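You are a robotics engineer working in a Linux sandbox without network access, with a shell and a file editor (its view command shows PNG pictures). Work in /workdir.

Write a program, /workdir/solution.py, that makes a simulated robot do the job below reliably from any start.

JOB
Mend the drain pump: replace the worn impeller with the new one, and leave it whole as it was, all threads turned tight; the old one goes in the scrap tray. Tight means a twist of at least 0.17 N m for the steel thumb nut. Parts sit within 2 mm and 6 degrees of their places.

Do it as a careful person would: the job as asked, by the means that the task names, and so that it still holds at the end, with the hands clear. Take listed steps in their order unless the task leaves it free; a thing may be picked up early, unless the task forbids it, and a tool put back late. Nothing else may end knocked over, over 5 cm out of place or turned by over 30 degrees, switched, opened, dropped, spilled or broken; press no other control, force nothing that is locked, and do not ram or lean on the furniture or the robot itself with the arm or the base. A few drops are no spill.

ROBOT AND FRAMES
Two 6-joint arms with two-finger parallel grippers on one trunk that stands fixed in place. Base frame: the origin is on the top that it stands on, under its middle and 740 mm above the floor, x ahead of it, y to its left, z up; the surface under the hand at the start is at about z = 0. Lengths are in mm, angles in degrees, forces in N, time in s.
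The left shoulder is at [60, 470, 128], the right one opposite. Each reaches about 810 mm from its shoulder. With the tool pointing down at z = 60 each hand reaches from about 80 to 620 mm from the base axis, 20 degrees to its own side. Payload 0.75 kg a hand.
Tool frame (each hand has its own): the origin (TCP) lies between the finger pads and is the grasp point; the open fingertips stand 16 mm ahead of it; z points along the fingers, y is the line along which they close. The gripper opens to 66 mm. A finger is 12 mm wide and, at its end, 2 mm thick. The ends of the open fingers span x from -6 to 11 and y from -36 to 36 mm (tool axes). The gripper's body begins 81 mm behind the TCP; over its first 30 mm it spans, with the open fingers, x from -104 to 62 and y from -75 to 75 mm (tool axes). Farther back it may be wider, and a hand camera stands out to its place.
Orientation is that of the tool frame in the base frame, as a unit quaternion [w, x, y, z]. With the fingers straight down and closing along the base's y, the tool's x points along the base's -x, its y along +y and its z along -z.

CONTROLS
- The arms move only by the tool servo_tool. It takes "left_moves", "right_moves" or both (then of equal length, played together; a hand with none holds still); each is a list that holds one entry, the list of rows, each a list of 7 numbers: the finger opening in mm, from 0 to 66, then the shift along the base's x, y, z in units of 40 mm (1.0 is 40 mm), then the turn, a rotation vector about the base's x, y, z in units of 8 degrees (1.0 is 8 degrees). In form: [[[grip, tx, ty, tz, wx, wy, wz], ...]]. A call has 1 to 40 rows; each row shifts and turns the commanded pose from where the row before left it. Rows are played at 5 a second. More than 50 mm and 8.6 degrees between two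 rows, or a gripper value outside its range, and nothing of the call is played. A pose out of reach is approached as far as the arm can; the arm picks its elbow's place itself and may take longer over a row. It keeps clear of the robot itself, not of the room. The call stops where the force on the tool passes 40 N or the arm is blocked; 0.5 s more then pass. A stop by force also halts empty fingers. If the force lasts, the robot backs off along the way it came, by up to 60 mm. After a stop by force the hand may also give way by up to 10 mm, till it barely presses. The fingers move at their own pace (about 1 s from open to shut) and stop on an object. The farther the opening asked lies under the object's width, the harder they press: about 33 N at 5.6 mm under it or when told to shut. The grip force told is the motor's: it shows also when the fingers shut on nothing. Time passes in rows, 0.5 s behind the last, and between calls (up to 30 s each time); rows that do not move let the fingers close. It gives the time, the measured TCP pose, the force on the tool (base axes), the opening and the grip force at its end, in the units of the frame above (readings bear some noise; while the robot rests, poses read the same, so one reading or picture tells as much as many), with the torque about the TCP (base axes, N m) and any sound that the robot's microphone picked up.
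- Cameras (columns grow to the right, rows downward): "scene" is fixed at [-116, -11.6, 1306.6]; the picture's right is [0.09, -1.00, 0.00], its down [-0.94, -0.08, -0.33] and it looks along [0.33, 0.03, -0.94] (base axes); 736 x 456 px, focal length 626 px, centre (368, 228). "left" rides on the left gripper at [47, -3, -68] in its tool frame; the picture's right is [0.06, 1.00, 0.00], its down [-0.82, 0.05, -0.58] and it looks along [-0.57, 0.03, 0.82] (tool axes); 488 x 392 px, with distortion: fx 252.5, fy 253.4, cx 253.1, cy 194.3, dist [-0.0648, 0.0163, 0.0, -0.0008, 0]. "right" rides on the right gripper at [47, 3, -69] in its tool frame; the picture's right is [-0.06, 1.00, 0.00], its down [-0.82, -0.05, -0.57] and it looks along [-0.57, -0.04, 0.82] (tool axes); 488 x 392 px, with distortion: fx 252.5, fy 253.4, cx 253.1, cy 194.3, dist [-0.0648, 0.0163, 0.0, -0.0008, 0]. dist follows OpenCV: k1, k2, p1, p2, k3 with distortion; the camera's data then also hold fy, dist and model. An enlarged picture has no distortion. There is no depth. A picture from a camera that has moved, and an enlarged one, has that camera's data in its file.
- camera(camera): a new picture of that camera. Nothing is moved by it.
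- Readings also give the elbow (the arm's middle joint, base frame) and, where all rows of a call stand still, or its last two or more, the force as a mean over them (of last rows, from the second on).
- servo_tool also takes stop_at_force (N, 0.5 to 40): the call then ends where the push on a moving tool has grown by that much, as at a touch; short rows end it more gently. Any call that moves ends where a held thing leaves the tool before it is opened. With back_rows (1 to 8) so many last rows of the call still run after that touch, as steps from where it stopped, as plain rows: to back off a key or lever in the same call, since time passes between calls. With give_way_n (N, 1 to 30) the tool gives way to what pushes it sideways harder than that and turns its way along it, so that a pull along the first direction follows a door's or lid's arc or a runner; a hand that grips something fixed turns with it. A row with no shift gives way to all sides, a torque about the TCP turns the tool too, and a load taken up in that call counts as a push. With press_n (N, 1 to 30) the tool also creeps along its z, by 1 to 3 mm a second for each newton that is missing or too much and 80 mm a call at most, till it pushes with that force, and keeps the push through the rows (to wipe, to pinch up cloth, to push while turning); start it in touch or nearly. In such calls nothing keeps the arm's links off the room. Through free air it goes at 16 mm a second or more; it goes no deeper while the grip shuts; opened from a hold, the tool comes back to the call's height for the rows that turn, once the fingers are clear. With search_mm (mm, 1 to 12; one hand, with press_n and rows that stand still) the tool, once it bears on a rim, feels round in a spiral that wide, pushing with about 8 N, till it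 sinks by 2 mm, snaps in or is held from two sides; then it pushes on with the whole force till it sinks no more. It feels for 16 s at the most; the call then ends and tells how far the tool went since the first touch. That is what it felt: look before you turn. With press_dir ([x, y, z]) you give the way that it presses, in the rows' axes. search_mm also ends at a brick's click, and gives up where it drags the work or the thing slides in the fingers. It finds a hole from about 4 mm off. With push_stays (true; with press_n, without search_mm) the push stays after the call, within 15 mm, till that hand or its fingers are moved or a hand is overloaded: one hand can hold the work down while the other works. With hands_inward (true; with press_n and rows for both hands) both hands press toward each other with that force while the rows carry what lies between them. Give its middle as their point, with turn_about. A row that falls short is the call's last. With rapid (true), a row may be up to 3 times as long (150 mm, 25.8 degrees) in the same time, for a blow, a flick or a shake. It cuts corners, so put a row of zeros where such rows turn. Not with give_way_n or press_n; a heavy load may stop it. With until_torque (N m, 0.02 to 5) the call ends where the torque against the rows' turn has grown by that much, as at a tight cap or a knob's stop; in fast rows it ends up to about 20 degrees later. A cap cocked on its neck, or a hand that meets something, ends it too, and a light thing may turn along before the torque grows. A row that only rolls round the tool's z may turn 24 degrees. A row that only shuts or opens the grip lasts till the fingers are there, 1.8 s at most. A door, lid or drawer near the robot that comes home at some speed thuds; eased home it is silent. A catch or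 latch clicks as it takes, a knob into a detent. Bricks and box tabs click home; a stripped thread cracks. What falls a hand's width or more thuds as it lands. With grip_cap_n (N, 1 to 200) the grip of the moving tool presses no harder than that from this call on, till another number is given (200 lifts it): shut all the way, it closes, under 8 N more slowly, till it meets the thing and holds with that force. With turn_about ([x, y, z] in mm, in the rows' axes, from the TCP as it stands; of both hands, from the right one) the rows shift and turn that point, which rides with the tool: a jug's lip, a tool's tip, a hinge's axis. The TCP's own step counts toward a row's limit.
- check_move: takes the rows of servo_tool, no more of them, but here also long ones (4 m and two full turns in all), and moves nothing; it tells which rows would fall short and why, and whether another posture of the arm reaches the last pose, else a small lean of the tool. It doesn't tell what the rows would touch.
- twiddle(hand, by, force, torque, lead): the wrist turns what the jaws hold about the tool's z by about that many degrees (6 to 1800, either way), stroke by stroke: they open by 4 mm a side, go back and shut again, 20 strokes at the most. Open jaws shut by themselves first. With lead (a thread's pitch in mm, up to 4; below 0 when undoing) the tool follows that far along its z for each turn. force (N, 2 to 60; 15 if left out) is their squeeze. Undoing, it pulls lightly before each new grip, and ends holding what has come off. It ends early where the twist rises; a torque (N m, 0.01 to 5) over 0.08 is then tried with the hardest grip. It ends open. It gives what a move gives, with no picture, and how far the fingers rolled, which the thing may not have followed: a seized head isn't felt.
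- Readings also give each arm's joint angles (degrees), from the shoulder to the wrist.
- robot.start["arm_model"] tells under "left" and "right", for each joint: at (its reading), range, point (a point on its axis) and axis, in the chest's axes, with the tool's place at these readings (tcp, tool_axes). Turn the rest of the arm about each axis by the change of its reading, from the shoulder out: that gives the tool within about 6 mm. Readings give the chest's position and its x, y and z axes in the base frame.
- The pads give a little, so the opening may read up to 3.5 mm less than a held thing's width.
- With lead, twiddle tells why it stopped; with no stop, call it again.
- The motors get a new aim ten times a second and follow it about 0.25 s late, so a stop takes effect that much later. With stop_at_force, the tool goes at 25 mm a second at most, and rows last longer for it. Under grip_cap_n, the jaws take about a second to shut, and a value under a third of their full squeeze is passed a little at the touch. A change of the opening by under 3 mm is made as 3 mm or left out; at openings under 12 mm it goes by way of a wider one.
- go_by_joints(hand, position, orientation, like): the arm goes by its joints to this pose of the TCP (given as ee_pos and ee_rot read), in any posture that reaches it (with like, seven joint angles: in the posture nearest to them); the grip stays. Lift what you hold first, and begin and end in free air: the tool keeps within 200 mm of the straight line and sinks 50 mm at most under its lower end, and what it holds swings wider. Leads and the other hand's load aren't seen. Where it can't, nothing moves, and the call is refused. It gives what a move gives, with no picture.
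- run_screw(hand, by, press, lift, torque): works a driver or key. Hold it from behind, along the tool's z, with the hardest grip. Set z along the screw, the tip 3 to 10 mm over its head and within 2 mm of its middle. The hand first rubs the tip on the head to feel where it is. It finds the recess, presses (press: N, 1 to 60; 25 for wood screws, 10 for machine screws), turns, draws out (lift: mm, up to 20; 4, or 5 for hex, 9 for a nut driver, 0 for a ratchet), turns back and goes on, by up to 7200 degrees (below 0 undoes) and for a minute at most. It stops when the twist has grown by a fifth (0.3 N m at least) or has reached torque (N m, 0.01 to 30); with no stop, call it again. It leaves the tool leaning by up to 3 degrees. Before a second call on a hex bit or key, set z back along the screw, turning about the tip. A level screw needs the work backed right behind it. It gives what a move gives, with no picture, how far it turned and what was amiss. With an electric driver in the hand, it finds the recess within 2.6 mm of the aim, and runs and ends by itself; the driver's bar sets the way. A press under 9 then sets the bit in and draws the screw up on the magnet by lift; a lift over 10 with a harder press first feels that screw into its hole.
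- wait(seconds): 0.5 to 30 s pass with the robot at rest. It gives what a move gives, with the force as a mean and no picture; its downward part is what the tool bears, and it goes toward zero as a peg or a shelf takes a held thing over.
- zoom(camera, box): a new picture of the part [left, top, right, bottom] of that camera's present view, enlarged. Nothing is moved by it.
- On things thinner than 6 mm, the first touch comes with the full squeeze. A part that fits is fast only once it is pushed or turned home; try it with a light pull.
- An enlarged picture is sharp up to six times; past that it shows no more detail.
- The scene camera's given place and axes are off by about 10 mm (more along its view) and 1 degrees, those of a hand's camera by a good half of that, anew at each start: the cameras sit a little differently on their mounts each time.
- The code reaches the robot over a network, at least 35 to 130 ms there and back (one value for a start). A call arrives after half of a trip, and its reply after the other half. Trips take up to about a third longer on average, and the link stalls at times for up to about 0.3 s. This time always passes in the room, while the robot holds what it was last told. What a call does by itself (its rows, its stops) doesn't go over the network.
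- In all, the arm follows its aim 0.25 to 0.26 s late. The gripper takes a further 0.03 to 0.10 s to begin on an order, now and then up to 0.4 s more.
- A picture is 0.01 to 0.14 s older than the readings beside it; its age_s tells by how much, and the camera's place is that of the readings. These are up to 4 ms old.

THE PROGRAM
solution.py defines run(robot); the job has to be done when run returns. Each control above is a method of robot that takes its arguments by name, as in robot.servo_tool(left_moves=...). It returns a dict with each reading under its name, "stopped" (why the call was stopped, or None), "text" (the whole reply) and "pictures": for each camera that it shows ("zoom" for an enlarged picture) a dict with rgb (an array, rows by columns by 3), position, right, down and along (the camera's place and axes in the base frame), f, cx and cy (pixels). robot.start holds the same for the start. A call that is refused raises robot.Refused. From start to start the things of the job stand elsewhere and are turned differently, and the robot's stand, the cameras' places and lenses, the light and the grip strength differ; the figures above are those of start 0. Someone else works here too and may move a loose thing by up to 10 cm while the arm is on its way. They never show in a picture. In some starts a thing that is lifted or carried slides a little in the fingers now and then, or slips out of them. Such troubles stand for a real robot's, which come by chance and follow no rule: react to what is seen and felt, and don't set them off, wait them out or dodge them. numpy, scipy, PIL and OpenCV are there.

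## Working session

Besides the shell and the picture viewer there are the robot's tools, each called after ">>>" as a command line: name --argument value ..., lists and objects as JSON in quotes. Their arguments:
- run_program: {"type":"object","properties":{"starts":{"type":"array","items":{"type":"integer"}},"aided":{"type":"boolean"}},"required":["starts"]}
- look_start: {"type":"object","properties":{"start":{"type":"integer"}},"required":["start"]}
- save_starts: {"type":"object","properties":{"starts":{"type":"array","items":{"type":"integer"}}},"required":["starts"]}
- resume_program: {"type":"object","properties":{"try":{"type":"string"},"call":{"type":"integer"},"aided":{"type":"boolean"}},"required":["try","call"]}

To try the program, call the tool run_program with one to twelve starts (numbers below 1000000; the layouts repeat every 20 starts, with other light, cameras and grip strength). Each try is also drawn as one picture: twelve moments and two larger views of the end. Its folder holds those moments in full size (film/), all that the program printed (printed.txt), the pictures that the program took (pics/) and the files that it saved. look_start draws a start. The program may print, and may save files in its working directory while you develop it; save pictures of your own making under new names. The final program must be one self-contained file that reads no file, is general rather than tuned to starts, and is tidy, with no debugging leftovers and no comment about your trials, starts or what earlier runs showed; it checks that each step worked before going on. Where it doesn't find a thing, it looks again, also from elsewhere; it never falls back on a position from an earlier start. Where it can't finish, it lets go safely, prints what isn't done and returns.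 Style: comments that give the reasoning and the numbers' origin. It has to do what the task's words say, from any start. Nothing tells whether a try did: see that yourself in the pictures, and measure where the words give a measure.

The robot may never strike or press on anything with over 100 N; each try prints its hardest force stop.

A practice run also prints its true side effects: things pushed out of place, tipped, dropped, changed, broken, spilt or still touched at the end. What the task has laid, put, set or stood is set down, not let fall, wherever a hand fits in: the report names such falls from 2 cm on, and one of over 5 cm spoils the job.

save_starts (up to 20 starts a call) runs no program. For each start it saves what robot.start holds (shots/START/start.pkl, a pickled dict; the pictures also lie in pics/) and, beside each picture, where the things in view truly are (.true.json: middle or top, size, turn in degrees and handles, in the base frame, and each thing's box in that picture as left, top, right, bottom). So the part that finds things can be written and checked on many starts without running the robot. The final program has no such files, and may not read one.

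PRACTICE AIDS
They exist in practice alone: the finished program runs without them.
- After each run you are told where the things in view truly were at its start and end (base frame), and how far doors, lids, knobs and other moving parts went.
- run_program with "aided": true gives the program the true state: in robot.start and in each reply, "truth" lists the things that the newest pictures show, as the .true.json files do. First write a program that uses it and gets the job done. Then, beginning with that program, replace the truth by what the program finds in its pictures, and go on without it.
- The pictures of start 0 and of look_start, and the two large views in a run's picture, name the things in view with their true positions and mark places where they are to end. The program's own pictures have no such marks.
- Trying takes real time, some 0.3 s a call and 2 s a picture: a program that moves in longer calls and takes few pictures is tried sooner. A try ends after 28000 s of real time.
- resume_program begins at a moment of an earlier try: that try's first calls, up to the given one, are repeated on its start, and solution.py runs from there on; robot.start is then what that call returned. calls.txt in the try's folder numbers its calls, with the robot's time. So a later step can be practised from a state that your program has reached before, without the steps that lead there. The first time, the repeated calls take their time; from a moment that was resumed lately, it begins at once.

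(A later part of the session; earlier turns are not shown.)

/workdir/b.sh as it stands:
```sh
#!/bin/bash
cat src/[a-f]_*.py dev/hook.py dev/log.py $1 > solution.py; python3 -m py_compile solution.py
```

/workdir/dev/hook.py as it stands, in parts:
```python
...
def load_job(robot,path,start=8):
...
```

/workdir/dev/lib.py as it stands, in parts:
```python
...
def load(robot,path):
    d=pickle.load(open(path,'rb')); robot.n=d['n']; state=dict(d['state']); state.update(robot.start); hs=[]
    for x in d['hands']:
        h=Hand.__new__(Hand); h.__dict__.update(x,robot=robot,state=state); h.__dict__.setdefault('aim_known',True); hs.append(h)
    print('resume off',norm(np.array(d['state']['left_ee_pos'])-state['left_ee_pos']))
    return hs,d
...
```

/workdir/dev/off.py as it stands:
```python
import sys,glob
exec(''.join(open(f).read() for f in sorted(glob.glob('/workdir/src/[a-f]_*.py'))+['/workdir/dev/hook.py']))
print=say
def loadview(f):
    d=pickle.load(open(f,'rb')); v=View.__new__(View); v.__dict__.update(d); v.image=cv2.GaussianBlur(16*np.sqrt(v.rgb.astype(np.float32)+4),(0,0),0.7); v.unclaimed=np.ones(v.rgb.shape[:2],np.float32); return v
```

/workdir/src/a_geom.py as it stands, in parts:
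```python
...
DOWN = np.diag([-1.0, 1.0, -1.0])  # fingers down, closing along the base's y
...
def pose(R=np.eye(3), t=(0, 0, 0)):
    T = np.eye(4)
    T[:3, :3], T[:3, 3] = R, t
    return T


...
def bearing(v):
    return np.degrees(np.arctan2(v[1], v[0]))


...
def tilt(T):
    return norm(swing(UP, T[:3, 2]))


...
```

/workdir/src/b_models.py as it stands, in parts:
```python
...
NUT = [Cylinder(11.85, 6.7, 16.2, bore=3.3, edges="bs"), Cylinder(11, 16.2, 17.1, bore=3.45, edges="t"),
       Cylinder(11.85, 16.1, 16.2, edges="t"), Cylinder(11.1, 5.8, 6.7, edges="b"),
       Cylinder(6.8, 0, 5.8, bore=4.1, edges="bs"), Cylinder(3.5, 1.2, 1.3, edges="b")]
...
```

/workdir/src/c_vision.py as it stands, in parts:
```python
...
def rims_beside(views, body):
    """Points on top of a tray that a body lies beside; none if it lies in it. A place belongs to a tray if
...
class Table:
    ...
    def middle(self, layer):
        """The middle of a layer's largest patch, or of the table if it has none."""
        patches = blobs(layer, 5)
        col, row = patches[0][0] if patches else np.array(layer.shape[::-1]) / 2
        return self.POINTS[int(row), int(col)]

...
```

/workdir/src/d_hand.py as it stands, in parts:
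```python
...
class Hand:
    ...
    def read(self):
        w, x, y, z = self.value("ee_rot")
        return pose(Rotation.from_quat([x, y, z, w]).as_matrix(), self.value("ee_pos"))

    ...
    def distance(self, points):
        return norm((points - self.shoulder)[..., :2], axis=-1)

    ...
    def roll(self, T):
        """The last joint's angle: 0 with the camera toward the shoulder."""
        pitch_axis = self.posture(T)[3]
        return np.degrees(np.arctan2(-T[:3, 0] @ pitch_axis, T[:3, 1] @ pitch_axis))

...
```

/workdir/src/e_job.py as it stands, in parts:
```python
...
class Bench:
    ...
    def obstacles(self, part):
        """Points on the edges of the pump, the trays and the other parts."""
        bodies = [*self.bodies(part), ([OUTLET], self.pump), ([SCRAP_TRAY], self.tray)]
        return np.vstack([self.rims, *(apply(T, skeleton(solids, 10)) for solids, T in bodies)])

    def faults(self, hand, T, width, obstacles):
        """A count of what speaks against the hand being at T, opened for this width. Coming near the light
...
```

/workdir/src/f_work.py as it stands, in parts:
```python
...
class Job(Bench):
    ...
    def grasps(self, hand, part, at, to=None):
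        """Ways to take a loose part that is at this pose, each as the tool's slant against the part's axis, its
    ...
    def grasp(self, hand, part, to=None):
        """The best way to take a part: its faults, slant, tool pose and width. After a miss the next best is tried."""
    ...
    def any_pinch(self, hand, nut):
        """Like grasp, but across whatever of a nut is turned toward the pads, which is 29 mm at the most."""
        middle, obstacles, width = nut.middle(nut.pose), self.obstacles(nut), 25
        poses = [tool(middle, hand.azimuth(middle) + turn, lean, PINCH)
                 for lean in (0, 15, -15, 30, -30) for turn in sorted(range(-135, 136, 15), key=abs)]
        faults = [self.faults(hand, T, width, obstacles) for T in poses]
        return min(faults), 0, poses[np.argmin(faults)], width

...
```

```bash
cd /workdir && sed -n 1,300p src/f_*.py
```

```text
# ---------------------------------------------------------------- the work

class Job(Bench):

    # -------- how to take a part, and where to leave it

    def bound_for(self, part):
        """The hand that is to bring a loose part to its last place, and that place."""
        if part is self.worn:
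            return self.hand_for(self.tray[:3, 3]), self.tray
        return part.hand, self.home(part, part.entry + 5)

    def grasps(self, hand, part, at, to=None):
        """Ways to take a loose part that is at this pose, each as the tool's slant against the part's axis, its
        pose and the width between the pads. First come those that suit the pose `to`, where the wrist is to
        be straight and may have to lean for the reach; then the others, the least slanted first."""
        yaw, least = hand.azimuth(at[:3, 3]), 0
        if to is not None:
            there = apply(to, part.pinch * UP)
            least = hand.lean_needed(tool(there, hand.azimuth(there), at=PINCH))
            if part.ears:
                yaw += wrap(hand.azimuth(there) + bearing(at[:3, 0]) - bearing(to[:3, 0]) - yaw, 180)
        if 15 < tilt(at) < 170:  # the pads are to close level
            yaw = bearing(at[:3, 2])
        tipped, own = rot(swing(UP, at[:3, 2])), apply(at, part.points)
        slants = [least, least + 7, least + 14] + [sign * slant for slant in range(0, 181, 7) for sign in (1, -1)]
        for slant, (height, width), turn in itertools.product(slants, part.grips, TURNS):
            centre = apply(at, height * UP)
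            T = turn_at(tipped, centre) @ tool(centre, yaw + turn, slant, PINCH)
            if T[2, 2] < -0.64 and (width == part.width or tilt(at) > 100):  # the tool leans by 50 degrees at the most
                lift = max(0, own[:, 2].min() + 1.5 - apply(T, FINGERTIP * [1, 0, 1])[:, 2].min())
                T = shift(z=lift) @ T
                near = apply(inv(T), own)
                if (lift < 4 and not within_hand(near[np.abs(near[:, 1]) > width / 2 + 2], 70, 1).any()
                        and hand.spare_reach(T @ shift(z=-65)) > -40):  # from where the hand comes
                    yield slant - least, T, width

    def grasp(self, hand, part, to=None):
        """The best way to take a part: its faults, slant, tool pose and width. After a miss the next best is tried."""
        if part.fitted:
            here = apply(self.place(part), part.pinch * UP)
            points = [here] if to is None else [here, apply(to, part.pinch * UP)]
            lean = max(hand.lean_needed(tool(point, hand.azimuth(point), at=PINCH)) for point in points)
            return 0, 0, tool(here, hand.azimuth(here), lean, PINCH), part.width
        obstacles, options = self.obstacles(part), []
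        for slant, T, width in self.grasps(hand, part, part.pose, to):
            options.append((self.faults(hand, T, width, obstacles), slant, T, width))
            if sum(option[0] == 0 for option in options) > part.misses:
                break
        options = sorted((option for option in options if option[0] < BARRED), key=lambda option: option[0])
        return options[min(part.misses, len(options) - 1)] if options else (BARRED, 0, None, 0)

    def any_pinch(self, hand, nut):
        """Like grasp, but across whatever of a nut is turned toward the pads, which is 29 mm at the most."""
        middle, obstacles, width = nut.middle(nut.pose), self.obstacles(nut), 25
        poses = [tool(middle, hand.azimuth(middle) + turn, lean, PINCH)
                 for lean in (0, 15, -15, 30, -30) for turn in sorted(range(-135, 136, 15), key=abs)]
        faults = [self.faults(hand, T, width, obstacles) for T in poses]
        return min(faults), 0, poses[np.argmin(faults)], width

    def standing(self, hand, point, turn=0, tip=0):
        """The held part's pose on the level of this point, with the wrist turned and the part tipped so far."""
        R = (tool(point, hand.azimuth(point) + turn) @ hand.held)[:3, :3]
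        slant = swing(UP, R[:, 2])
        return hand.part.resting(rot(tip * unit(slant) - slant) @ R, point)

    def spots(self, hand, taker, tip, margin):
        """Poses for the held part, tipped so far, with this margin round them on the bare mat or in the parts
        tray. They lie within easy reach and, unless another hand is to take the part, about 180 mm from the pump,
        where the gripper's body clears it."""
        part, table, obstacles = hand.part, self.table, self.obstacles(hand.part)
        room = table.room - max(part.radius, part.width / 2 + 15) - margin
        points = table.POINTS[::4, ::4].reshape(-1, 3)
        points = points[(np.abs(hand.distance(points) - 410) < 155) & (table.at(room, points) > 0)]
        if taker is hand:  # what both hands reach is kept free for parts that change hands
            cost = np.abs(norm(points - self.pump[:3, 3], axis=1) - 180) + 200 * (self.other(hand).distance(points) < 620)
        else:
            cost = np.maximum(hand.distance(points), taker.distance(points))

        def serves(spot):
            footing = part.footing(spot)
            return (table.at(room, footing).min() > 0  # and a finger needs 22 mm between two parts
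                    and all(norm(footing[:, None] - other.footing(other.pose), axis=2).min()
                            > part.radius + other.radius + 22 + margin for other in self.lying_about())
                    and not self.faults(hand, spot @ inv(hand.held), hand.width, obstacles))
        for point in points[np.argsort(cost)][:150]:
            poses = (self.standing(hand, point + table.floor(point) * UP, turn, tip) for turn in TURNS)
            yield from itertools.islice(filter(serves, poses), 1)

    def free_spot(self, hand):
        """A pose in which to leave the held part, so that it can be taken again and be brought on its way. A part
        that is held aslant is brought as near to upright as the tool can lean, which is a good 40 degrees."""
        part, slant = hand.part, norm(swing(-UP, hand.held[:3, 2]))
        obstacles = np.vstack([self.obstacles(part), *(apply(self.home(nut), nut.points) for nut in self.nuts)])
        for tip in (tip for tip in range(0, 181, 10) if abs(tip - slant) < 46):
            for (taker, to), margin in itertools.product((self.bound_for(part), (hand, None)), (50, 25, 8) if tip else (25, 8)):
                for spot in self.spots(hand, taker, tip, margin):
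                    stood = part.resting(upright(spot)[:3, :3], np.r_[part.middle(spot)[:2], part.lowest(spot)])
                    ways = itertools.takewhile(lambda way: 0 <= way[0] < 15, self.grasps(taker, part, stood, to))
                    if any(not self.faults(taker, T, width, obstacles) for _, T, width in ways):
                        note("spot", spot[:3, 3], tip, margin, slant, hand.roll(spot @ inv(hand.held)), taker.name, to is not None)  # DBG
                        return spot
        raise Trouble(f"there is no free place for the {part.name}")

    # -------- taking and setting down

    def reach_for(self, hand, part, way=None):
        """Brings the open fingers round a part, with a look from 65 mm and one from 20 mm before it. Returns
        the width that they are to shut on. way plans the grasp anew whenever the part is found elsewhere."""
        for _ in range(3):
            before, (faults, slant, grasp, width) = self.place(part), (way or self.grasp)(hand, part)
            if faults >= BARRED:
                raise Trouble(f"the fingers can't get at the {part.name}")
            note("grasp", hand.name, faults, slant, width, hand.roll(grasp), tilt(grasp @ pose(DOWN)))  # DBG
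            self.go(hand, hand.within_reach(grasp @ shift(z=-65)), grip=min(66, width + 17))
            self.see(hand, part, 30)
            if norm((self.place(part) - before)[:3, 3]) < 10:
                break
        pinch = apply(inv(before) @ grasp, PINCH)

        def followed():
            return shift(*(apply(self.place(part), pinch) - apply(before, pinch))) @ grasp
        near = hand.within_reach(followed() @ shift(z=-20))
        hand.move(near)
        hand.trim(near, within=(2, 5, 2))
        self.see(hand, part, 8)
        free = hand.force[2]
        hand.nudge(*hand.error(followed()), rows=3)
        note("reached", hand.force[2] - free)  # DBG
        if hand.force[2] - free > 15:  # more than friction accounts for
            part.misses += 1
            raise Trouble(f"a finger lands on something beside the {part.name}")
        hand.trim(followed())
        return width

    def take(self, hand, part, to=None):
        """Takes a part off the pump or the table, to be brought to this pose."""
        width = self.reach_for(hand, part, functools.partial(self.grasp, to=to))
        if not -3.8 < hand.set_grip(0, grip_cap_n=part.squeeze) - width < 1.6:  # a thin rim sinks into the pads
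            note("missed", hand.gap, view=hand.look())  # DBG
            hand.set_grip(min(66, width + 17))
            part.misses += 1
            raise Trouble(f"the fingers miss the {part.name}")
        note("gripped", hand.gap - width)  # DBG
        hand.part, hand.held, hand.width = part, inv(hand.pose) @ self.place(part), width
        from_pump, part.fitted, part.pose, part.misses = part.fitted, False, None, 0
        if from_pump:
            self.pull(hand, part.entry + 10)
        else:
            hand.rise(25)
        self.see_held(hand)

    def draw_out(self, hand, nut):
        """Draws a nut that has rolled against something 40 mm away from it, in a light pinch along that thing."""
        width = self.reach_for(hand, nut, self.any_pinch)
        middle, obstacles, across = nut.middle(nut.pose), self.obstacles(nut), heading(bearing(hand.pose[:3, 1]) + 90)
        away = max((40 * across, -40 * across), key=lambda step: norm(obstacles - middle - step / 2, axis=1).min())
        note("draw", middle, away)  # DBG
        hand.set_grip(0, grip_cap_n=8)
        hand.nudge(away + 3 * UP, rows=8)
        hand.set_grip(width + 17)
        hand.back_out(32)
        nut.pose = shift(*away) @ nut.pose
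        if not self.inspect(nut, 40):
            raise Trouble("a thumb nut has rolled away")

    def fetch(self, part):
        """Gets a part into the hand that is to bring it to its last place, held as that place asks. A part that
        has fallen over, or that the hand gets at only aslant or not at all, is first stood in a better place."""
        hand, to = self.bound_for(part)
        for attempt in range(6):
            first = part.hand
            if not part.fitted:
                ways = {each: self.grasp(each, part, to if each is hand else None) for each in (hand, self.other(hand))}
                faults, slant = ways[hand][:2]
                if not faults and (0 <= slant < 15 or attempt > 3 and abs(slant) < 30):
                    return self.take(hand, part, to)
                first = min(ways, key=lambda each: (ways[each][0], max(35, abs(ways[each][1]))))
                pinches = {each: self.any_pinch(each, part)[0] for each in self.hands if part in self.nuts}
                if pinches and ways[first][0] > min(pinches.values()) + 2:
                    self.draw_out(min(pinches, key=pinches.get), part)
                    continue
            elif first is hand:
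                return self.take(hand, part, to)
            self.take(first, part)
            self.put_down(first, self.free_spot(first))
        raise Trouble(f"the {part.name} can't be brought into the {hand.name} hand")

    def let_go(self, hand):
        hand.part = None
        hand.set_grip(min(66, hand.width + 14))
        hand.back_out(32)

    def roll_up(self, hand):
        """Rolls a tipped part over the edge that it stands on until it will fall on its foot. The mat grips that
        edge under a light push, while the part turns between the loosened pads and the tool straightens."""
        part, hand.part = hand.part, None
        pinch, aims = apply(inv(hand.held), PINCH), [shift(z=-5) @ hand.aim]
        while tilt(part.pose) > 30:
            points, turn = apply(part.pose, part.points), 6 * unit(swing(part.pose[:3, 2], UP))
            before, part.pose = part.pose, turn_at(rot(turn), points[np.argmin(points[:, 2])]) @ part.pose
            step = (apply(part.pose, pinch) - apply(before, pinch)) * [1.2, 1.2, 1]  # more, as the arm lags
            aims.append(shift(*step) @ turn_at(rot(-0.25 * turn), apply(aims[-1], PINCH)) @ aims[-1])
        hand.play(aims, 0, grip_cap_n=4)
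        note("rolled", hand.gap, hand.force, apply(hand.pose, PINCH) - apply(part.pose, pinch), view=hand.look())  # DBG

    def put_down(self, hand, spot):
        """Lowers the held part into this pose on a level surface and lets go of it."""
        part, floor = hand.part, hand.part.lowest(spot)
        self.go(hand, hand.within_reach(shift(z=25) @ spot @ inv(hand.held)))
        self.see_held(hand)
        low = shift(z=12) @ spot @ inv(hand.held)
        hand.move(low)
        hand.trim(low, within=(6, 6, 2.5))
        free = hand.force[2]
        for _ in range(3):
            above = part.lowest(self.place(part)) - floor
            note("down", above, hand.force)  # DBG
            if above < 1.5 or hand.force[2] - free > 4:  # the readings' height is good to 1.5 mm
                break
            hand.nudge(-(above + 1) * UP, rows=int(above / 5) + 1)
        part.pose = part.resting(spot[:3, :3], np.r_[part.middle(self.place(part))[:2], floor])
        if tilt(spot) > 45:
            self.roll_up(hand)
        self.let_go(hand)
        if tilt(spot) < 1 and hand.pose[2, 2] < -0.85:
            self.see(hand, part, 8)
        elif not self.inspect(part, 35):
            raise Trouble(f"the {part.name} is not where it was left")

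    # -------- fitting

    def goal(self, hand, above):
        """The tool's pose that holds its part upright this far above its seat, with the wrist's roll kept."""
        part = hand.part
        home, now = self.home(part, above), self.place(part)
        yaw = bearing(now[:3, 0]) - bearing(home[:3, 0]) + hand.azimuth(home[:3, 3]) - hand.azimuth(now[:3, 3])
        return home @ pose(rot_z(180 * round(yaw / 180) if part.ears else yaw)) @ inv(hand.held)

    def off_axis(self, hand):
        """The held part's height over its seat, and the shift and turn that would bring it onto its axis."""
        above = (inv(self.home(hand.part)) @ self.place(hand.part))[2, 3]
        return (above, *hand.error(self.goal(hand, above), hand.held[:3, 3]))

    def line_up(self, hand):
        """Steers the part to within 0.7 mm of its axis while it comes down to 3 mm above the entry. Joints
        that keep moving the same way don't stick, and the chamfers take up 1.3 mm."""
        for _ in range(12):
            above, offset, turn = self.off_axis(hand)
            clearance = above - hand.part.entry
            if clearance < 6 and norm(offset[:2]) < 0.7 and norm(turn) < 1:
                break
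            hand.nudge(0.6 * offset - np.clip(0.6 * (clearance - 3), -3, 7) * UP, 0.6 * turn * (norm(turn) > 0.6),
                       hand.held[:3, 3])
        note("lined", _, above, offset, turn, hand.force)  # DBG

    def ease_in(self, hand):
        """Wiggles the part down as far as it can go without being screwed; False if it won't.

        The arm gives about 0.7 N for each mm that the command lies beyond it, so the push is bounded both by
        the force that is read and by that lead. A part that seems to pass its seat is sliding in the pads.
        """
        part, rest, free = hand.part, hand.part.rest, hand.force[2]
        above, offset, _ = self.off_axis(hand)
        lead = stalls = 0
        while above > rest - 1.5 and stalls < (5 if above > rest + 2 else 1 if part.push < 10 else 2):
            entered, force = above < part.entry - 2.5, hand.force
            down = min(7, max(above - rest, 0) + 4, 6 + 2 * part.push - lead) * (force[2] - free < part.push)
            # Beyond the 6 N that friction can account for, a sideways force is given way to.
            aside = 0.6 * offset * (not entered) + 0.4 * unit(force * [1, 1, 0]) * max(0, norm(force[:2]) - 6)
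            hand.wiggle(aside - down * UP, part.wiggle, 0 if entered or stalls < 2 else 1 + stalls)
            before, (above, offset, _) = above, self.off_axis(hand)
            lead += down - (before - above)
            stalls = stalls + 1 if before - above < 0.7 else 0
            note("ease", above, offset[:2], hand.force, down, lead, stalls)  # DBG
        hand.nudge(max(0, lead - 3) * UP)
        return above <= rest + 2

    def insert(self, hand):
        """Puts the held part into its place on the pump and lets go of it."""
        part, height = hand.part, hand.part.entry + 18
        ready = self.goal(hand, height) if part.ears else self.standing(hand, self.home(part, height)[:3, 3]) @ inv(hand.held)
        self.go(hand, hand.within_reach(ready, -2))
        for _ in range(4):
            self.see_pump(hand)
            self.see_held(hand)
            self.line_up(hand)
            if self.ease_in(hand):
                part.fitted, part.offset = True, part.rest * UP
                return self.let_go(hand)
            self.pull(hand, part.entry + 15)
        raise Trouble(f"the {part.name} does not go into its place")

    def pull(self, hand, height):
        """Draws the held part up to this height over its seat. The impeller sits so tight on its shaft that a
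        straight pull would lift the pump, so it is twisted off. The pump starts to tip at 8 N: a part that
        holds against 7 N is left where it is."""
        part, start = hand.part, hand.aim[2, 3]
        if part.solids is IMPELLER:
            ends = hand.roll_range(hand.pose)
```

```bash
cd /workdir && sed -n 301,600p src/f_*.py
```

```text
            for sweep in range(16):
                if self.off_axis(hand)[0] > part.entry + 1:
                    break
                hand.spin_to(0.85 * ends[sweep % 2], rise=4 * (hand.force[2] > -7))
                note("pull", self.off_axis(hand)[0], hand.force)  # DBG
            hand.spin_to(0)
        for rise in (12, None):
            hand.rise(rise or max(0, height - self.off_axis(hand)[0]) + 8)
            note("lift", self.off_axis(hand)[0], hand.force)  # DBG
            if hand.force[2] < -7:
                hand.nudge((start - hand.aim[2, 3]) * UP, rows=8)
                part.fitted = True
                self.let_go(hand)
                raise Trouble(f"the {part.name} does not come off")

    # -------- the nuts

    def take_hold(self, hand, nut, roll, squeeze, point=PINCH):
        """Rolls the open fingers to this angle, brings this point of them to the nut and shuts them. A hand that is
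        corrected at each stroke chases the pump over the mat, so a light grip is centred only roughly, unless the
        nut is near the pads' far edge, over which it would be squeezed out."""
        hand.spin_to(roll)
        offset = apply(self.place(nut), nut.pinch * UP) - apply(hand.pose, point)
        roughly = squeeze <= 10 and offset @ hand.pose[:3, 0] > -1.8
        hand.trim(shift(*offset) @ hand.pose, within=(3.5, 3, 9) if roughly else (2, 2.5, 9))
        if abs(hand.set_grip(0, grip_cap_n=squeeze) - nut.width) > 2.5:
            raise Trouble("the fingers miss a thumb nut")

    def turn(self, hand, nut, angle, press=0, point=PINCH):
        """Turns the gripped nut clockwise by this angle and follows it along its thread. False if the
        fingers have come closer, for then they are sliding off its rim."""
        hand.spin(angle, -PITCH * angle / 360 - press, point)
        note("turn", angle, hand.gap, hand.twist, hand.force)  # DBG
        return hand.gap > nut.width - 1.6

    def gauge(self, hand, nut):
        """Lets go of the nut, straightens the wrist and measures how high the nut stands, to about 0.6 mm."""
        hand.spin_to(0, grip=nut.width + 12)
        if not self.see_fitted(hand, nut):
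            raise Trouble("a thumb nut is not on its stud")
        return nut.rise

    def unscrew(self, hand, nut):
        """Turns a nut back until it is seen a turn from the end of its thread, and then nearly two turns more.
        The first stroke has to break it loose; after that a light grip keeps the arm from dragging the pump."""
        self.reach_for(hand, nut)
        low, high = hand.roll_range(hand.pose)
        beyond = 0
        for _ in range(int(4 * 360 * THREAD / PITCH / (high - low))):
            self.take_hold(hand, nut, low, 10 if nut.rise > 0.35 else 33)
            self.turn(hand, nut, low - high)
            beyond += (high - low) * (nut.rise > THREAD - 1.1)
            self.gauge(hand, nut)
            if beyond > 600:
                return hand.rise(25)
        raise Trouble("a thumb nut does not come loose")

    def run_down(self, hand, nut):
        """Turns a nut on with a light grip until it is about half a turn above its seat."""
        low, high = hand.roll_range(hand.pose)
        left = np.inf
        for _ in range(int(4 * 360 * THREAD / PITCH / (high - low))):
            if self.gauge(hand, nut) < 0.9 or left < high - low:
                return
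            left = 360 * (nut.rise - 0.6) / PITCH
            self.take_hold(hand, nut, high, 10)
            self.turn(hand, nut, min(high - low, left), press=3 * (nut.rise > THREAD - 0.8))
        raise Trouble("a thumb nut does not take its thread")

    def tighten(self, hand, nut):
        """Feels for the nut's seat in short steps, then tightens it.

        Past the seat the twist grows by 0.022 N m a degree, and pads that slip round a tight nut walk off it.
        So it is turned about their middle, and held with 22 N, which slips at 0.26 N m and so bounds the
        twist of the step that meets the seat.
        """
        low, high = hand.roll_range(hand.pose)
        for _ in range(6):
            hand.spin_to(0.6 * high)
            hand.spin(10)
            friction = hand.twist  # the last joint's own
            self.take_hold(hand, nut, 0.6 * high - 10, 22, PAD)
            holds = True
            while holds and hand.twist - friction < 0.12 and hand.roll(hand.aim) > low + 45:
                holds = self.turn(hand, nut, 16, point=PAD)
            if holds and hand.twist - friction >= 0.12:
                hand.set_grip(0, grip_cap_n=33)
                for _ in range(9):
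                    if not self.turn(hand, nut, 3, point=PAD):
                        break
                    if hand.twist - friction > TIGHT:
                        print(f"A thumb nut is tightened to {hand.twist - friction:.2f} N m.")
                        return
            self.gauge(hand, nut)
        raise Trouble("a thumb nut does not get tight")

    # -------- the steps of the job; each can be taken up again after a mishap

    def find_spare(self, part):
        if part.pose is None:
            self.find_loose(part, self.table.middle(self.table.blue))

    def set_aside(self, part):
        """Takes a part off the pump and stands it on the table. One that has slipped out of the fingers is left
        where it is until it is needed, unless it reaches up to the housing, where it is in the way."""
        if part.fitted:
            if part in self.nuts:
                self.unscrew(part.hand, part)
            self.take(part.hand, part)
        elif part.highest(part.pose) > 64:
            self.fetch(part)
        else:
            return
        self.put_down(part.hand, self.free_spot(part.hand))

    def see_tray(self, hand):
        self.go(hand, hand.watching(self.tray[:3, 3], 130))
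        others = [(self.pump_solids(), self.pump), *self.carried(hand)]
        tray, share = find_tray([hand.look()], self.tray[:3, 3], others)
        if share < 0.2:  # the fingers and the impeller hide half of it
            raise Trouble("the scrap tray is not where it was")
        self.tray = tray

    def scrap(self, part):
        """Sees to it that the part stands in the scrap tray."""
        hand = self.bound_for(part)[0]
        if not part.fitted:
            self.see_tray(hand)
            if within_tray(self.tray, part.middle(part.pose)):
                return self.see(hand, part, 30)
        self.fetch(part)
        hand = self.holder(part)
        self.see_tray(hand)
        spots, obstacles = [self.standing(hand, apply(self.tray, TRAY_FLOOR * UP), turn) for turn in TURNS], self.obstacles(part)
        self.put_down(hand, min(spots, key=lambda spot: self.faults(hand, spot @ inv(hand.held), hand.width, obstacles)))

    def put_on(self, part):
        if not part.seated:
            self.fetch(part)
            self.insert(part.hand)
            if not (self.see_fitted(part.hand, part) and part.seated):
                raise Trouble(f"the {part.name} does not sit right")

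    def screw_on(self, nut):
        hand = nut.hand
        self.put_on(nut)
        self.reach_for(hand, nut)
        self.run_down(hand, nut)
        self.tighten(hand, nut)
        if self.gauge(hand, nut) > 2:
            self.unscrew(hand, nut)
            raise Trouble("a thumb nut jams above its seat")
        hand.rise(25)

    def release(self, hand):
        """Empties a hand after a mishap. A part that is still in the pump is left there, for lifting it
        might lift the pump."""
        part, (above, offset, _) = hand.part, self.off_axis(hand)
        if hand.gap < hand.width - 5:
            part.pose, hand.part = self.place(part), None
        elif above < part.entry + 2 and norm(offset[:2]) < 8:
            part.fitted, part.offset = True, max(0, above) * UP
            self.let_go(hand)
        else:
            self.put_down(hand, self.free_spot(hand))

    def back_off(self):
        """Empties, opens and parks both hands."""
        for hand in self.hands:
            if hand.part:
                self.release(hand)
            if hand.station is None:
                hand.set_grip(np.clip(hand.gap, 45, 66))
                hand.back_out(20)
            hand.park()

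    def recover(self, part):
        """Looks anew at the pump, the table and the part."""
        self.back_off()
        self.find_pump_again(part)
        self.survey()
        if not self.on_pump(part):
            self.find_loose(part, self.home(part)[:3, 3] if part.pose is None else part.pose[:3, 3])

    def do(self, step, part, attempts=7):
        """Carries out a step; after a mishap it takes stock and goes on from what it then finds."""
        for attempt in range(1, attempts + 1):
            try:
                if attempt > 1:
                    self.recover(part)
                return step(part)
            except Trouble as trouble:
                trace()  # DBG
                if attempt == attempts:
                    raise
                print(f"Looking again, as {trouble}.")

    def stand_down(self):
        """Leaves both hands empty and clear of the table's things."""
        for _ in range(3):
            try:
                return self.back_off()
            except Trouble as trouble:
                print(f"While standing down, {trouble}.")

    def steps(self):
        """The job in the order of the pump's leaflet, each step with its words."""
        return [("find the {}", self.find_spare, self.new),
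                *(("take off the {}", self.set_aside, part) for part in (*self.nuts, self.cover, self.strainer)),
                ("put the {} in the scrap tray", self.scrap, self.worn),
                *(("fit the {}", self.put_on, part) for part in (self.new, self.strainer, self.cover)),
                *(("screw the {} tight", self.screw_on, nut) for nut in self.nuts),
                ("see that the {} is still in the scrap tray", self.scrap, self.worn)]


def run(robot):
    job = Job(robot)
    to_do = job.steps()
    try:
        job.calibrate_hands()
        job.survey()
        while to_do:
            _, step, part = to_do[0]
            stage(job, 12 - len(to_do), step.__name__, part)  # DBG
            job.do(step, part)
            del to_do[0]
        print("The pump is mended.")
    except Trouble as trouble:
        print(f"Giving up, as {trouble}.")
        print("Not done:", "; ".join(words.format(part.name) for words, _, part in to_do) + ".")
    finally:
        job.stand_down()
```

```bash
cd /workdir && cat dev/t13.py; echo ------; cat dev/t14.py; echo -----; cat dev/log.py; echo -----; cat dev/full.py; echo ----; cat dev/slip.py; echo ----; cat dev/hook.py; echo ---; cat dev/sh.sh
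```

```text
exec(open('/workdir/dev/off.py').read())
def note(*a,**k): pass
class R: pass
ims=[]
for d in sorted(glob.glob('/workdir/runs/039_start*')+glob.glob('/workdir/runs/040_start*')+glob.glob('/workdir/runs/038_start*')):
    n=int(d.split('start')[1]); job=None
    for f in sorted(glob.glob(d+'/v/*_seekx.pkl')):
        views=[loadview(f.replace('seekx','seek')),loadview(f)]
        if not views[0].poses: continue
        k=int(os.path.basename(f)[:4]); line=[l for l in open(d+'/log.txt') if l.startswith('%d '%k) and ' seek ' in l][0]
        name=[m for m in ('nut','cover','strainer','worn','new') if m in line][0]; solids={'nut':NUT,'cover':COVER,'strainer':STRAINER}.get(name,IMPELLER); T=views[0].poses[0]
        rims=rims_beside(views,(solids,T))
        if not len(rims): continue
        s='%s %d %s rims %d nearest %.0f tilt %.0f z %.0f'%(d[-12:],k,name,len(rims),norm((rims-apply(T,8*UP))[:,:2],axis=1).min(),tilt(T),T[2,3])
        if name=='nut' and os.path.exists(d+'/ck_0.pkl') or d.endswith('039_start16') and name=='nut':
            r=R(); r.start=pickle.load(open('/workdir/shots/%d/start.pkl'%(n%20),'rb')); print=lambda *a:0
            job,_=load_job(r,(d if os.path.exists(d+'/ck_0.pkl') else '/workdir/runs/038_start36')+'/ck_0.pkl',n); print=say
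            nut=job.nuts[0]; nut.fitted=False; nut.pose=T; job.rims=rims; h=job.hand_for(T[:3,3]); g=job.grasp(h,nut); p=job.any_pinch(h,nut)
            s+=' grasp %.1f pinch %.1f lean %.0f'%(g[0],p[0],tilt(p[2]@pose(DOWN)))
            if len(ims)<6:
                im=views[0].rgb.copy()
                for u in views[0].project(rims): cv2.circle(im,tuple(int(c) for c in u),2,(255,255,0),-1)
                for u in views[0].project(apply(p[2],[(x,y,16) for x in(-2,3,8) for y in(-22,22)])): cv2.circle(im,tuple(int(c) for c in u),4,(255,0,0),-1)
                ims.append(im)
        print(s)
cv2.imwrite('/workdir/m1.png',cv2.resize(np.vstack([np.hstack(ims[:3]),np.hstack(ims[3:6])])[...,::-1],None,fx=.7,fy=.7))
------
exec(open('/workdir/dev/off.py').read())
def note(*a,**k): pass
class R: pass
for d,k,n,ck in (('040_start103',546,3,'040_start103'),('039_start16',171,16,'038_start36'),('039_start16',233,16,'038_start36')):
    f='/workdir/runs/%s/v/%04d_seek'%(d,k); views=[loadview(f+'.pkl'),loadview(f+'x.pkl')]; T=views[0].poses[0]
    r=R(); r.start=pickle.load(open('/workdir/shots/%d/start.pkl'%n,'rb')); print=lambda *a:0
    job,_=load_job(r,'/workdir/runs/%s/ck_0.pkl'%ck,n); print=say
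    nut=job.nuts[0]; nut.fitted=False; nut.pose=T; h=job.left; job.rims=rims_beside(views,(NUT,T)); ob=job.obstacles(nut)
    print(d,k,[(s,round(h.roll(G)),round(float(job.faults(h,G,w,ob)),1)) for s,G,w in job.grasps(h,nut,T)][:30])
    for s,G,w in job.grasps(h,nut,T):
        q=apply(inv(G),job.rims); q=q[within_hand(q,40)>0]; print(s,apply(G,PINCH),G[:3,2],np.round(q).tolist()); break
-----
def rel(job,h,tag):
    T=inv(job.home(h.part))@h.pose@h.held
    print('  ',h.robot.n,tag,T[:3,3],'tilt',swing(UP,T[:3,2])[:2],'yaw %.1f'%bearing(T[:3,0]),'F',h.value('ft_force'),'t',h.state['clock']); return T[2,3]
_spin=Hand.spin
def spin(s,angle,*a,**k):
    p0,j0=s.pose,s.value('joint angles'); lead0=(s.aim-s.read)[:3,3]; _spin(s,angle,*a,**k)
    d=apply(s.pose,PINCH)-apply(p0,PINCH)
    if norm(d[:2])>4.5: print(Rec.me.n,'WALK',s.name,round(angle),d,'spare %.0f %.0f'%(s.spare_reach(s.aim),s.spare_reach(s.read)),j0,s.value('joint angles'),'lead',lead0,(s.aim-s.read)[:3,3],'rot',rotvec(s.aim[:3,:3]@s.read[:3,:3].T),s.force)
Hand.spin=spin
-----
_run=run
@guarded
def run(robot):
    robot=Rec(robot); t0=time.time()
    _run(robot); say('END',getattr(Rec,'stage',''),robot.n)
    print('real',time.time()-t0)
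----
_play = Hand.play
SL = {'n': 0, 'rng': None}
def play(self, aims, grip=None, **o):
    if SL['rng'] is None: SL['rng'] = np.random.default_rng(int(abs(self.robot.start['left_ee_pos'][0]) * 1000) + int(self.robot.start['pictures']['left']['rgb'].sum()))
    rng = SL['rng']
    if self.part and grip is None and len(aims) and SL['n'] < 4 and rng.random() < (0.06 if len(aims) > 3 else 0.01):
        SL['n'] += 1; k = rng.integers(1, len(aims) + 1); _play(self, aims[:k], **o)
        part, self.part = self.part, None
        print('INJECT', part.name, Rec.me.n, (self.pose @ self.held)[:3, 3])
        _play(self, [self.aim], min(66, self.width + 12)); _play(self, [self.aim], 0); self.part = part
        raise Trouble('inj ' + part.name)
    return _play(self, aims, grip, **o)
Hand.play = play
----


# ======== dev hooks
import os, pickle, time, copyreg
np.set_printoptions(precision=2, suppress=True, linewidth=200)
import builtins
say=builtins.print
_LOG=[]
def print(*a):
    if isinstance(a[0],str) and a[0].startswith(('Giving','Not done','The pump is m','While st')): say(*a)
    if not _LOG: _LOG.append(open('log.txt','w',buffering=1))
    say(*a,file=_LOG[0])
class Rec:
    me=None
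    def __init__(s, robot): s.r=robot; s.start=robot.start; s.Refused=robot.Refused; s.n=0; s.clock=0; s.truth=robot.start.get('truth'); Rec.me=s
    def watch(s):
        old=s.__dict__.setdefault('old',{})
        for t in s.truth:
            if 'centre' in t and t['name'].endswith(('tray','leaflet','motor')):
                x=np.r_[t['centre'],t.get('yaw',0),t.get('tilt',0)]; o=old.setdefault(t['name'],x)
                if norm(o[:3]-x[:3])>4 or abs(o[4]-x[4])>2 or abs(wrap(o[3]-x[3]))>4: print(s.n,'TRUTH',t['name'],o,'->',x); old[t['name']]=x
    def loose(s):
        print(s.n,'TRUE',' | '.join('%s %s %d %d'%(t['name'].replace('steel thumb ','').replace(' impeller','').replace('pump ','').replace('lint ',''),' '.join('%d'%c for c in t['centre']),t.get('yaw',0),t.get('tilt',-1)) for t in s.truth or [] if 'centre' in t and not t['name'].endswith(('tray','leaflet','motor'))))
    def __getattr__(s, k):
        def f(**kw):
            r=getattr(s.r,k)(**kw); s.n+=1; s.clock=r.get('clock',s.clock)
            if r.get('truth'): s.truth=r['truth']; s.watch()
            e=[l for l in extra(r) if 'as much as was asked' not in l and not l.startswith('stops so far')] if not r.get('pictures') else []
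            if e: print('   [%d %s]'%(s.n,k),' | '.join(e)[:260])
            return r
        return f
VIEWS=[]
def keep(view,tag,**kw):
    d={k:v for k,v in view.__dict__.items() if k not in('image','unclaimed')}; d.update(kw,tag=tag); VIEWS.append(d)
def overlay(view,items,name=None,sc=2):
    im=cv2.resize(view.rgb,None,fx=sc,fy=sc,interpolation=cv2.INTER_CUBIC)
    for k,(solids,T) in enumerate(items):
        _,px,_=match(view,solids,T,[o for j,o in enumerate(items) if j!=k],spacing=3)
        for u in np.round((px+.5)*sc-.5).astype(int): im[u[1],u[0]]=[(255,0,255),(255,255,0),(255,0,0),(0,255,255)][k%4]
    if name: cv2.imwrite(name+'.jpg',im[...,::-1],[cv2.IMWRITE_JPEG_QUALITY,93])
    return im
def note(tag,*a,view=None,items=()):
    n=Rec.me.n if Rec.me else 0
    if tag in('plan','seek','spot') and Rec.me: Rec.me.loose()
    print(n,'%.0f'%Rec.me.clock if Rec.me else '',tag,*[round(float(x),2) if isinstance(x,(float,np.floating)) else x for x in a])
    if view is not None and Rec.me:
        os.makedirs('v',exist_ok=True)
        while os.path.exists('v/%04d_%s.pkl'%(n,tag)): tag+='x'
        overlay(view,items,'v/%04d_%s'%(n,tag),1)
        d={k:v for k,v in view.__dict__.items() if k not in('image','unclaimed')}; d.update(tag=tag,poses=[T for _,T in items]); pickle.dump(d,open('v/%04d_%s.pkl'%(n,tag),'wb'))
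def true_thing(robot,name): return [t for t in robot.truth or [] if t['name']==name and 'centre' in t]
def tt(robot,name): return [(t['centre'],t['yaw'],t['tilt']) for t in true_thing(robot,name)]
def show(h,t=''):
    T=h.pose; print('  ',t,'n',h.robot.n,'p',T[:3,3],'lean',swing(-UP,T[:3,2])[:2],'F',h.value('ft_force'),'T',h.value('ft_torque'),'gap',h.gap,h.value('gripper_force'),'roll %.1f'%h.roll(h.read))
def extra(r): return [l for l in r['text'].split('\n') if not l.startswith(('left_','right_','chest','clock','head pan','left j','right j'))]
SOLIDS=('IMPELLER','STRAINER','COVER','NUT')
def mkview(d):
    v=View.__new__(View); v.__dict__.update(d); v.image=cv2.GaussianBlur(16*np.sqrt(v.rgb.astype(np.float32)+4),(0,0),0.7); v.unclaimed=np.ones(v.rgb.shape[:2],np.float32); return v
def save_job(job,name):
    ix=lambda p: None if p is None else job.parts.index(p)
    d=dict(n=Rec.me.n,state={k:v for k,v in job.left.state.items() if k!='pictures'},
        hands=[dict({k:v for k,v in h.__dict__.items() if k not in('robot','state')},part=ix(h.part)) for h in job.hands],
        parts=[{k:v for k,v in p.__dict__.items() if k in('fitted','pose','offset','spot','misses')}|{'hand':p.hand and p.hand.name} for p in job.parts],
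        job={k:v for k,v in job.__dict__.items() if k not in('robot','left','right','hands','parts','nuts','cover','strainer','worn','new','table')},table=job.table and job.table.__dict__)
    pickle.dump(d,open('ck_%s.pkl'%name,'wb')); print('CKPT',name,Rec.me.n)
def load_job(robot,path,start=8):
    d=pickle.load(open(path,'rb')); now=robot.start; robot.start=pickle.load(open('/workdir/shots/%d/start.pkl'%(start%20),'rb'))
    job=Job(robot); robot.start=now; robot.n=d['n']; st=job.left.state; st.update(d['state']); st.update(now)
    for h,x in zip(job.hands,d['hands']):
        h.__dict__.update(x); h.part=None if x.get('part') is None else job.parts[x['part']]
    for p,x in zip(job.parts,d.get('parts',[])): p.__dict__.update(x); p.hand=x.get('hand') and getattr(job,x['hand'])
    if d.get('table'): job.table=Table.__new__(Table); job.table.__dict__.update(d['table'])
    job.__dict__.update(d.get('job',{})); print('resume off',norm(np.array(d['state']['left_ee_pos'])-st['left_ee_pos']))
    return job,d
def map_picture(job,name='map'):
    t=job.table; im=np.zeros((*t.mat.shape,3),np.uint8); im[:]=70; im[t.blue]=(255,90,0); im[t.red]=(0,0,255); im[t.mat]=(60,140,60); im[t.from_leaflet<4]//=2
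    im=cv2.resize(im,None,fx=2,fy=2,interpolation=cv2.INTER_NEAREST); P=lambda p:(int((p[1]+640)/2),int(p[0]/2))
    for p in job.parts:
        for q in [] if p.pose is None else p.footing(p.pose): cv2.circle(im,P(q),int(p.radius/2),(255,255,255) if p.hand is job.left else (255,0,255),1)
    cv2.polylines(im,[np.array([P(p) for p in apply(job.pump,[(-80,-55,0),(80,-55,0),(80,55,0),(-80,55,0)])])],True,(255,255,255),1)
    if job.tray is not None: cv2.polylines(im,[np.array([P(p) for p in apply(job.tray,[(-75,-60,0),(75,-60,0),(75,60,0),(-75,60,0)])])],True,(255,255,255),1)
    cv2.imwrite(name+'.png',im[::-1,::-1])
def guarded(f):
    def run(robot):
        import traceback
        try: f(robot)
        except Exception: t=traceback.format_exc(); print(t); say('\n'.join(l[:160] for l in t.split('\n') if l.startswith('  File') or l[:1].isalpha() or l[:1]=='<')[-500:])
    return run
def trace():
    import traceback; t=traceback.extract_tb(sys.exc_info()[2]); m='MISHAP %d %s %s'%(Rec.me.n,sys.exc_info()[1],'>'.join(f.name for f in t)); print(m); say(m.replace('the ','').replace(' do>','  ').replace('>play>play','').replace('>travel>move','')[:90]); Rec.me.loose()
import sys
def stage(job,k,name,part):
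    save_job(job,str(k)); print('=== STAGE',k,name,part.name,Rec.me.n,'%.0f'%Rec.me.clock); Rec.stage=(k,name,part.name)
    if k==0: map_picture(job)
---
#!/bin/bash
# sh.sh run from to name : short log with truth of one part only
dev/lg.sh $1 $2 $3 'CKPT\|trim\|cal \|turn\|fingers \|pump \|fitted\| tray \| plan \|found\|stops so far: [0-9]*, the hardest at [0-9.]* N$' >/dev/null
awk -v a=$2 -v b=$3 '{n=$1+0; if ($1 ~ /^[0-9]+$/) cur=n; if (cur>=a && cur<=b) print}' runs/$1/log.txt | grep -v "CKPT\| trim \| cal \| turn \| fingers 0\| pump 0\| fitted \| tray \| plan \| found \| lift \|hardest at [0-9.]* N$\|${5:-NOTHING}" | python3 -c "
import sys,re
last=None
for l in sys.stdin:
    l=re.sub(r'\s+',' ',l.strip()).replace('[ ','[').replace(' ]',']').replace('thumb ','').replace(' impeller','')
    l=re.sub(r'np.float64.([0-9.-]*).',r'\1',l)
    l=re.sub(r'(\d\d)\.\d+',r'\1',l)
    if ' TRUE ' in l:
        t=' | '.join(p for p in l.split(' TRUE ')[1].split(' | ') if p.startswith('$4'))
        if t==last: continue
        last=t; l='   T '+t
    elif ' seek ' in l:
        if l==globals().get('ls'): continue
        ls=l
    print(l[:175])
"
```

```bash
cd /workdir && cat > dev/t14.py <<'EOF'
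exec(open('/workdir/dev/off.py').read())
def note(*a,**k): pass
class R: pass
for d,k,n,ck in (('040_start103',546,3,'040_start103'),('039_start16',171,16,'038_start36'),('039_start16',233,16,'038_start36')):
    f='/workdir/runs/%s/v/%04d_seek'%(d,k); views=[loadview(f+'.pkl'),loadview(f+'x.pkl')]; T=views[0].poses[0]
    r=R(); r.start=pickle.load(open('/workdir/shots/%d/start.pkl'%n,'rb')); print=lambda *a:0
    job,_=load_job(r,'/workdir/runs/%s/ck_0.pkl'%ck,n); print=say
    nut=job.nuts[0]; nut.fitted=False; nut.pose=T; job.rims=rims_beside(views,(NUT,T)); ob=job.obstacles(nut)
    print(d,k,'nut',nut.middle(T),'tilt',round(tilt(T)),'rims',len(job.rims),'nearest',norm((job.rims-nut.middle(T))[:,:2],axis=1).min(),'pump',job.pump[:3,3],'wall',job.table.wall)
    for h in job.hands:
        fs=[(round(float(job.faults(h,G,w,ob)),1),s,round(h.roll(G))) for s,G,w in job.grasps(h,nut,T)]
        g=job.grasp(h,nut); p=job.any_pinch(h,nut)
        print('  ',h.name,round(h.distance(T[:3,3])),len(fs),'first',fs[:3],'best',sorted(fs)[:3],'grasp',g[:2],'pinch %.1f'%p[0], 'lean %.0f'%tilt(p[2]@pose(DOWN)), 'closing',bearing(p[2][:3,1]), 'rimdir', bearing((job.rims-nut.middle(T)).mean(0)))
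EOF
python3 dev/t14.py 2>&1 | cut -c1-330
```

```text
040_start103 546 nut [280.63 253.58   8.75] tilt 50 rims 125 nearest 12.535072993655694 pump [321.16 104.2    0.  ] wall 732.0
   left 304 210 first [(127920.0, 0, -20), (134132.1, 0, 25), (97690.9, 0, -65)] best [(0.0, -56, 106), (0.1, -56, 132), (0.2, -63, 99)] grasp (np.float64(0.012588678521312895), -56) pinch 0.0 lean 0 closing -179.4350659844862 rimdir 88.56876382971153
   right 763 130 first [(127970.0, 0, -143), (134182.1, 0, -98), (97740.9, 0, 172)] best [(53.1, -70, 21), (55.0, -70, 9), (57.5, -77, 22)] grasp (50, 0) pinch 50.0 lean 0 closing 178.03593608676562 rimdir 88.56876382971153
039_start16 171 nut [261.86 244.97  11.32] tilt 90 rims 93 nearest 10.813050026883008 pump [333.71  14.08   0.  ] wall 736.0
   left 305 108 first [(1129.8, 42, 37), (435.5, -42, -143), (490.5, 49, 44)] best [(1.4, 98, 101), (1.7, 91, 99), (7.6, -91, -81)] grasp (np.float64(1.3959598750867648), 98) pinch 1.1 lean 0 closing 176.87892344443367 rimdir 95.91229759694393
   right 735 50 first [(1179.8, 42, -19), (435.5, -42, 161), (540.5, 49, -18)] best [(68.0, 133, -24), (69.7, 126, -22), (71.7, 119, -19)] grasp (50, 0) pinch 50.0 lean 15 closing 179.24151535886196 rimdir 95.91229759694393
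039_start16 233 nut [263.47 235.22   8.67] tilt 90 rims 102 nearest 9.452133551517955 pump [333.71  14.08   0.  ] wall 736.0
   left 317 110 first [(1156.5, 42, 35), (614.7, -42, -145), (746.7, 49, 49)] best [(2.6, 119, 136), (3.7, 112, 133), (6.3, 105, 130)] grasp (np.float64(2.6336446265134903), 119) pinch 14.5 lean 0 closing 175.89933416829632 rimdir 96.97058734173264
   right 726 54 first [(1156.5, 42, 19), (614.7, -42, -161), (746.7, 49, 17)] best [(54.2, 126, 14), (55.3, 126, 21), (55.7, 119, 19)] grasp (50, 0) pinch 52.4 lean 30 closing 178.91334232030397 rimdir 96.97058734173264
```

```bash
cd /workdir && cp -r src old/src11 && ./b.sh dev/full.py && ls runs | tail -5
```

```text
040_start110
040_start111
040_start113
040_start115
041_start111
```

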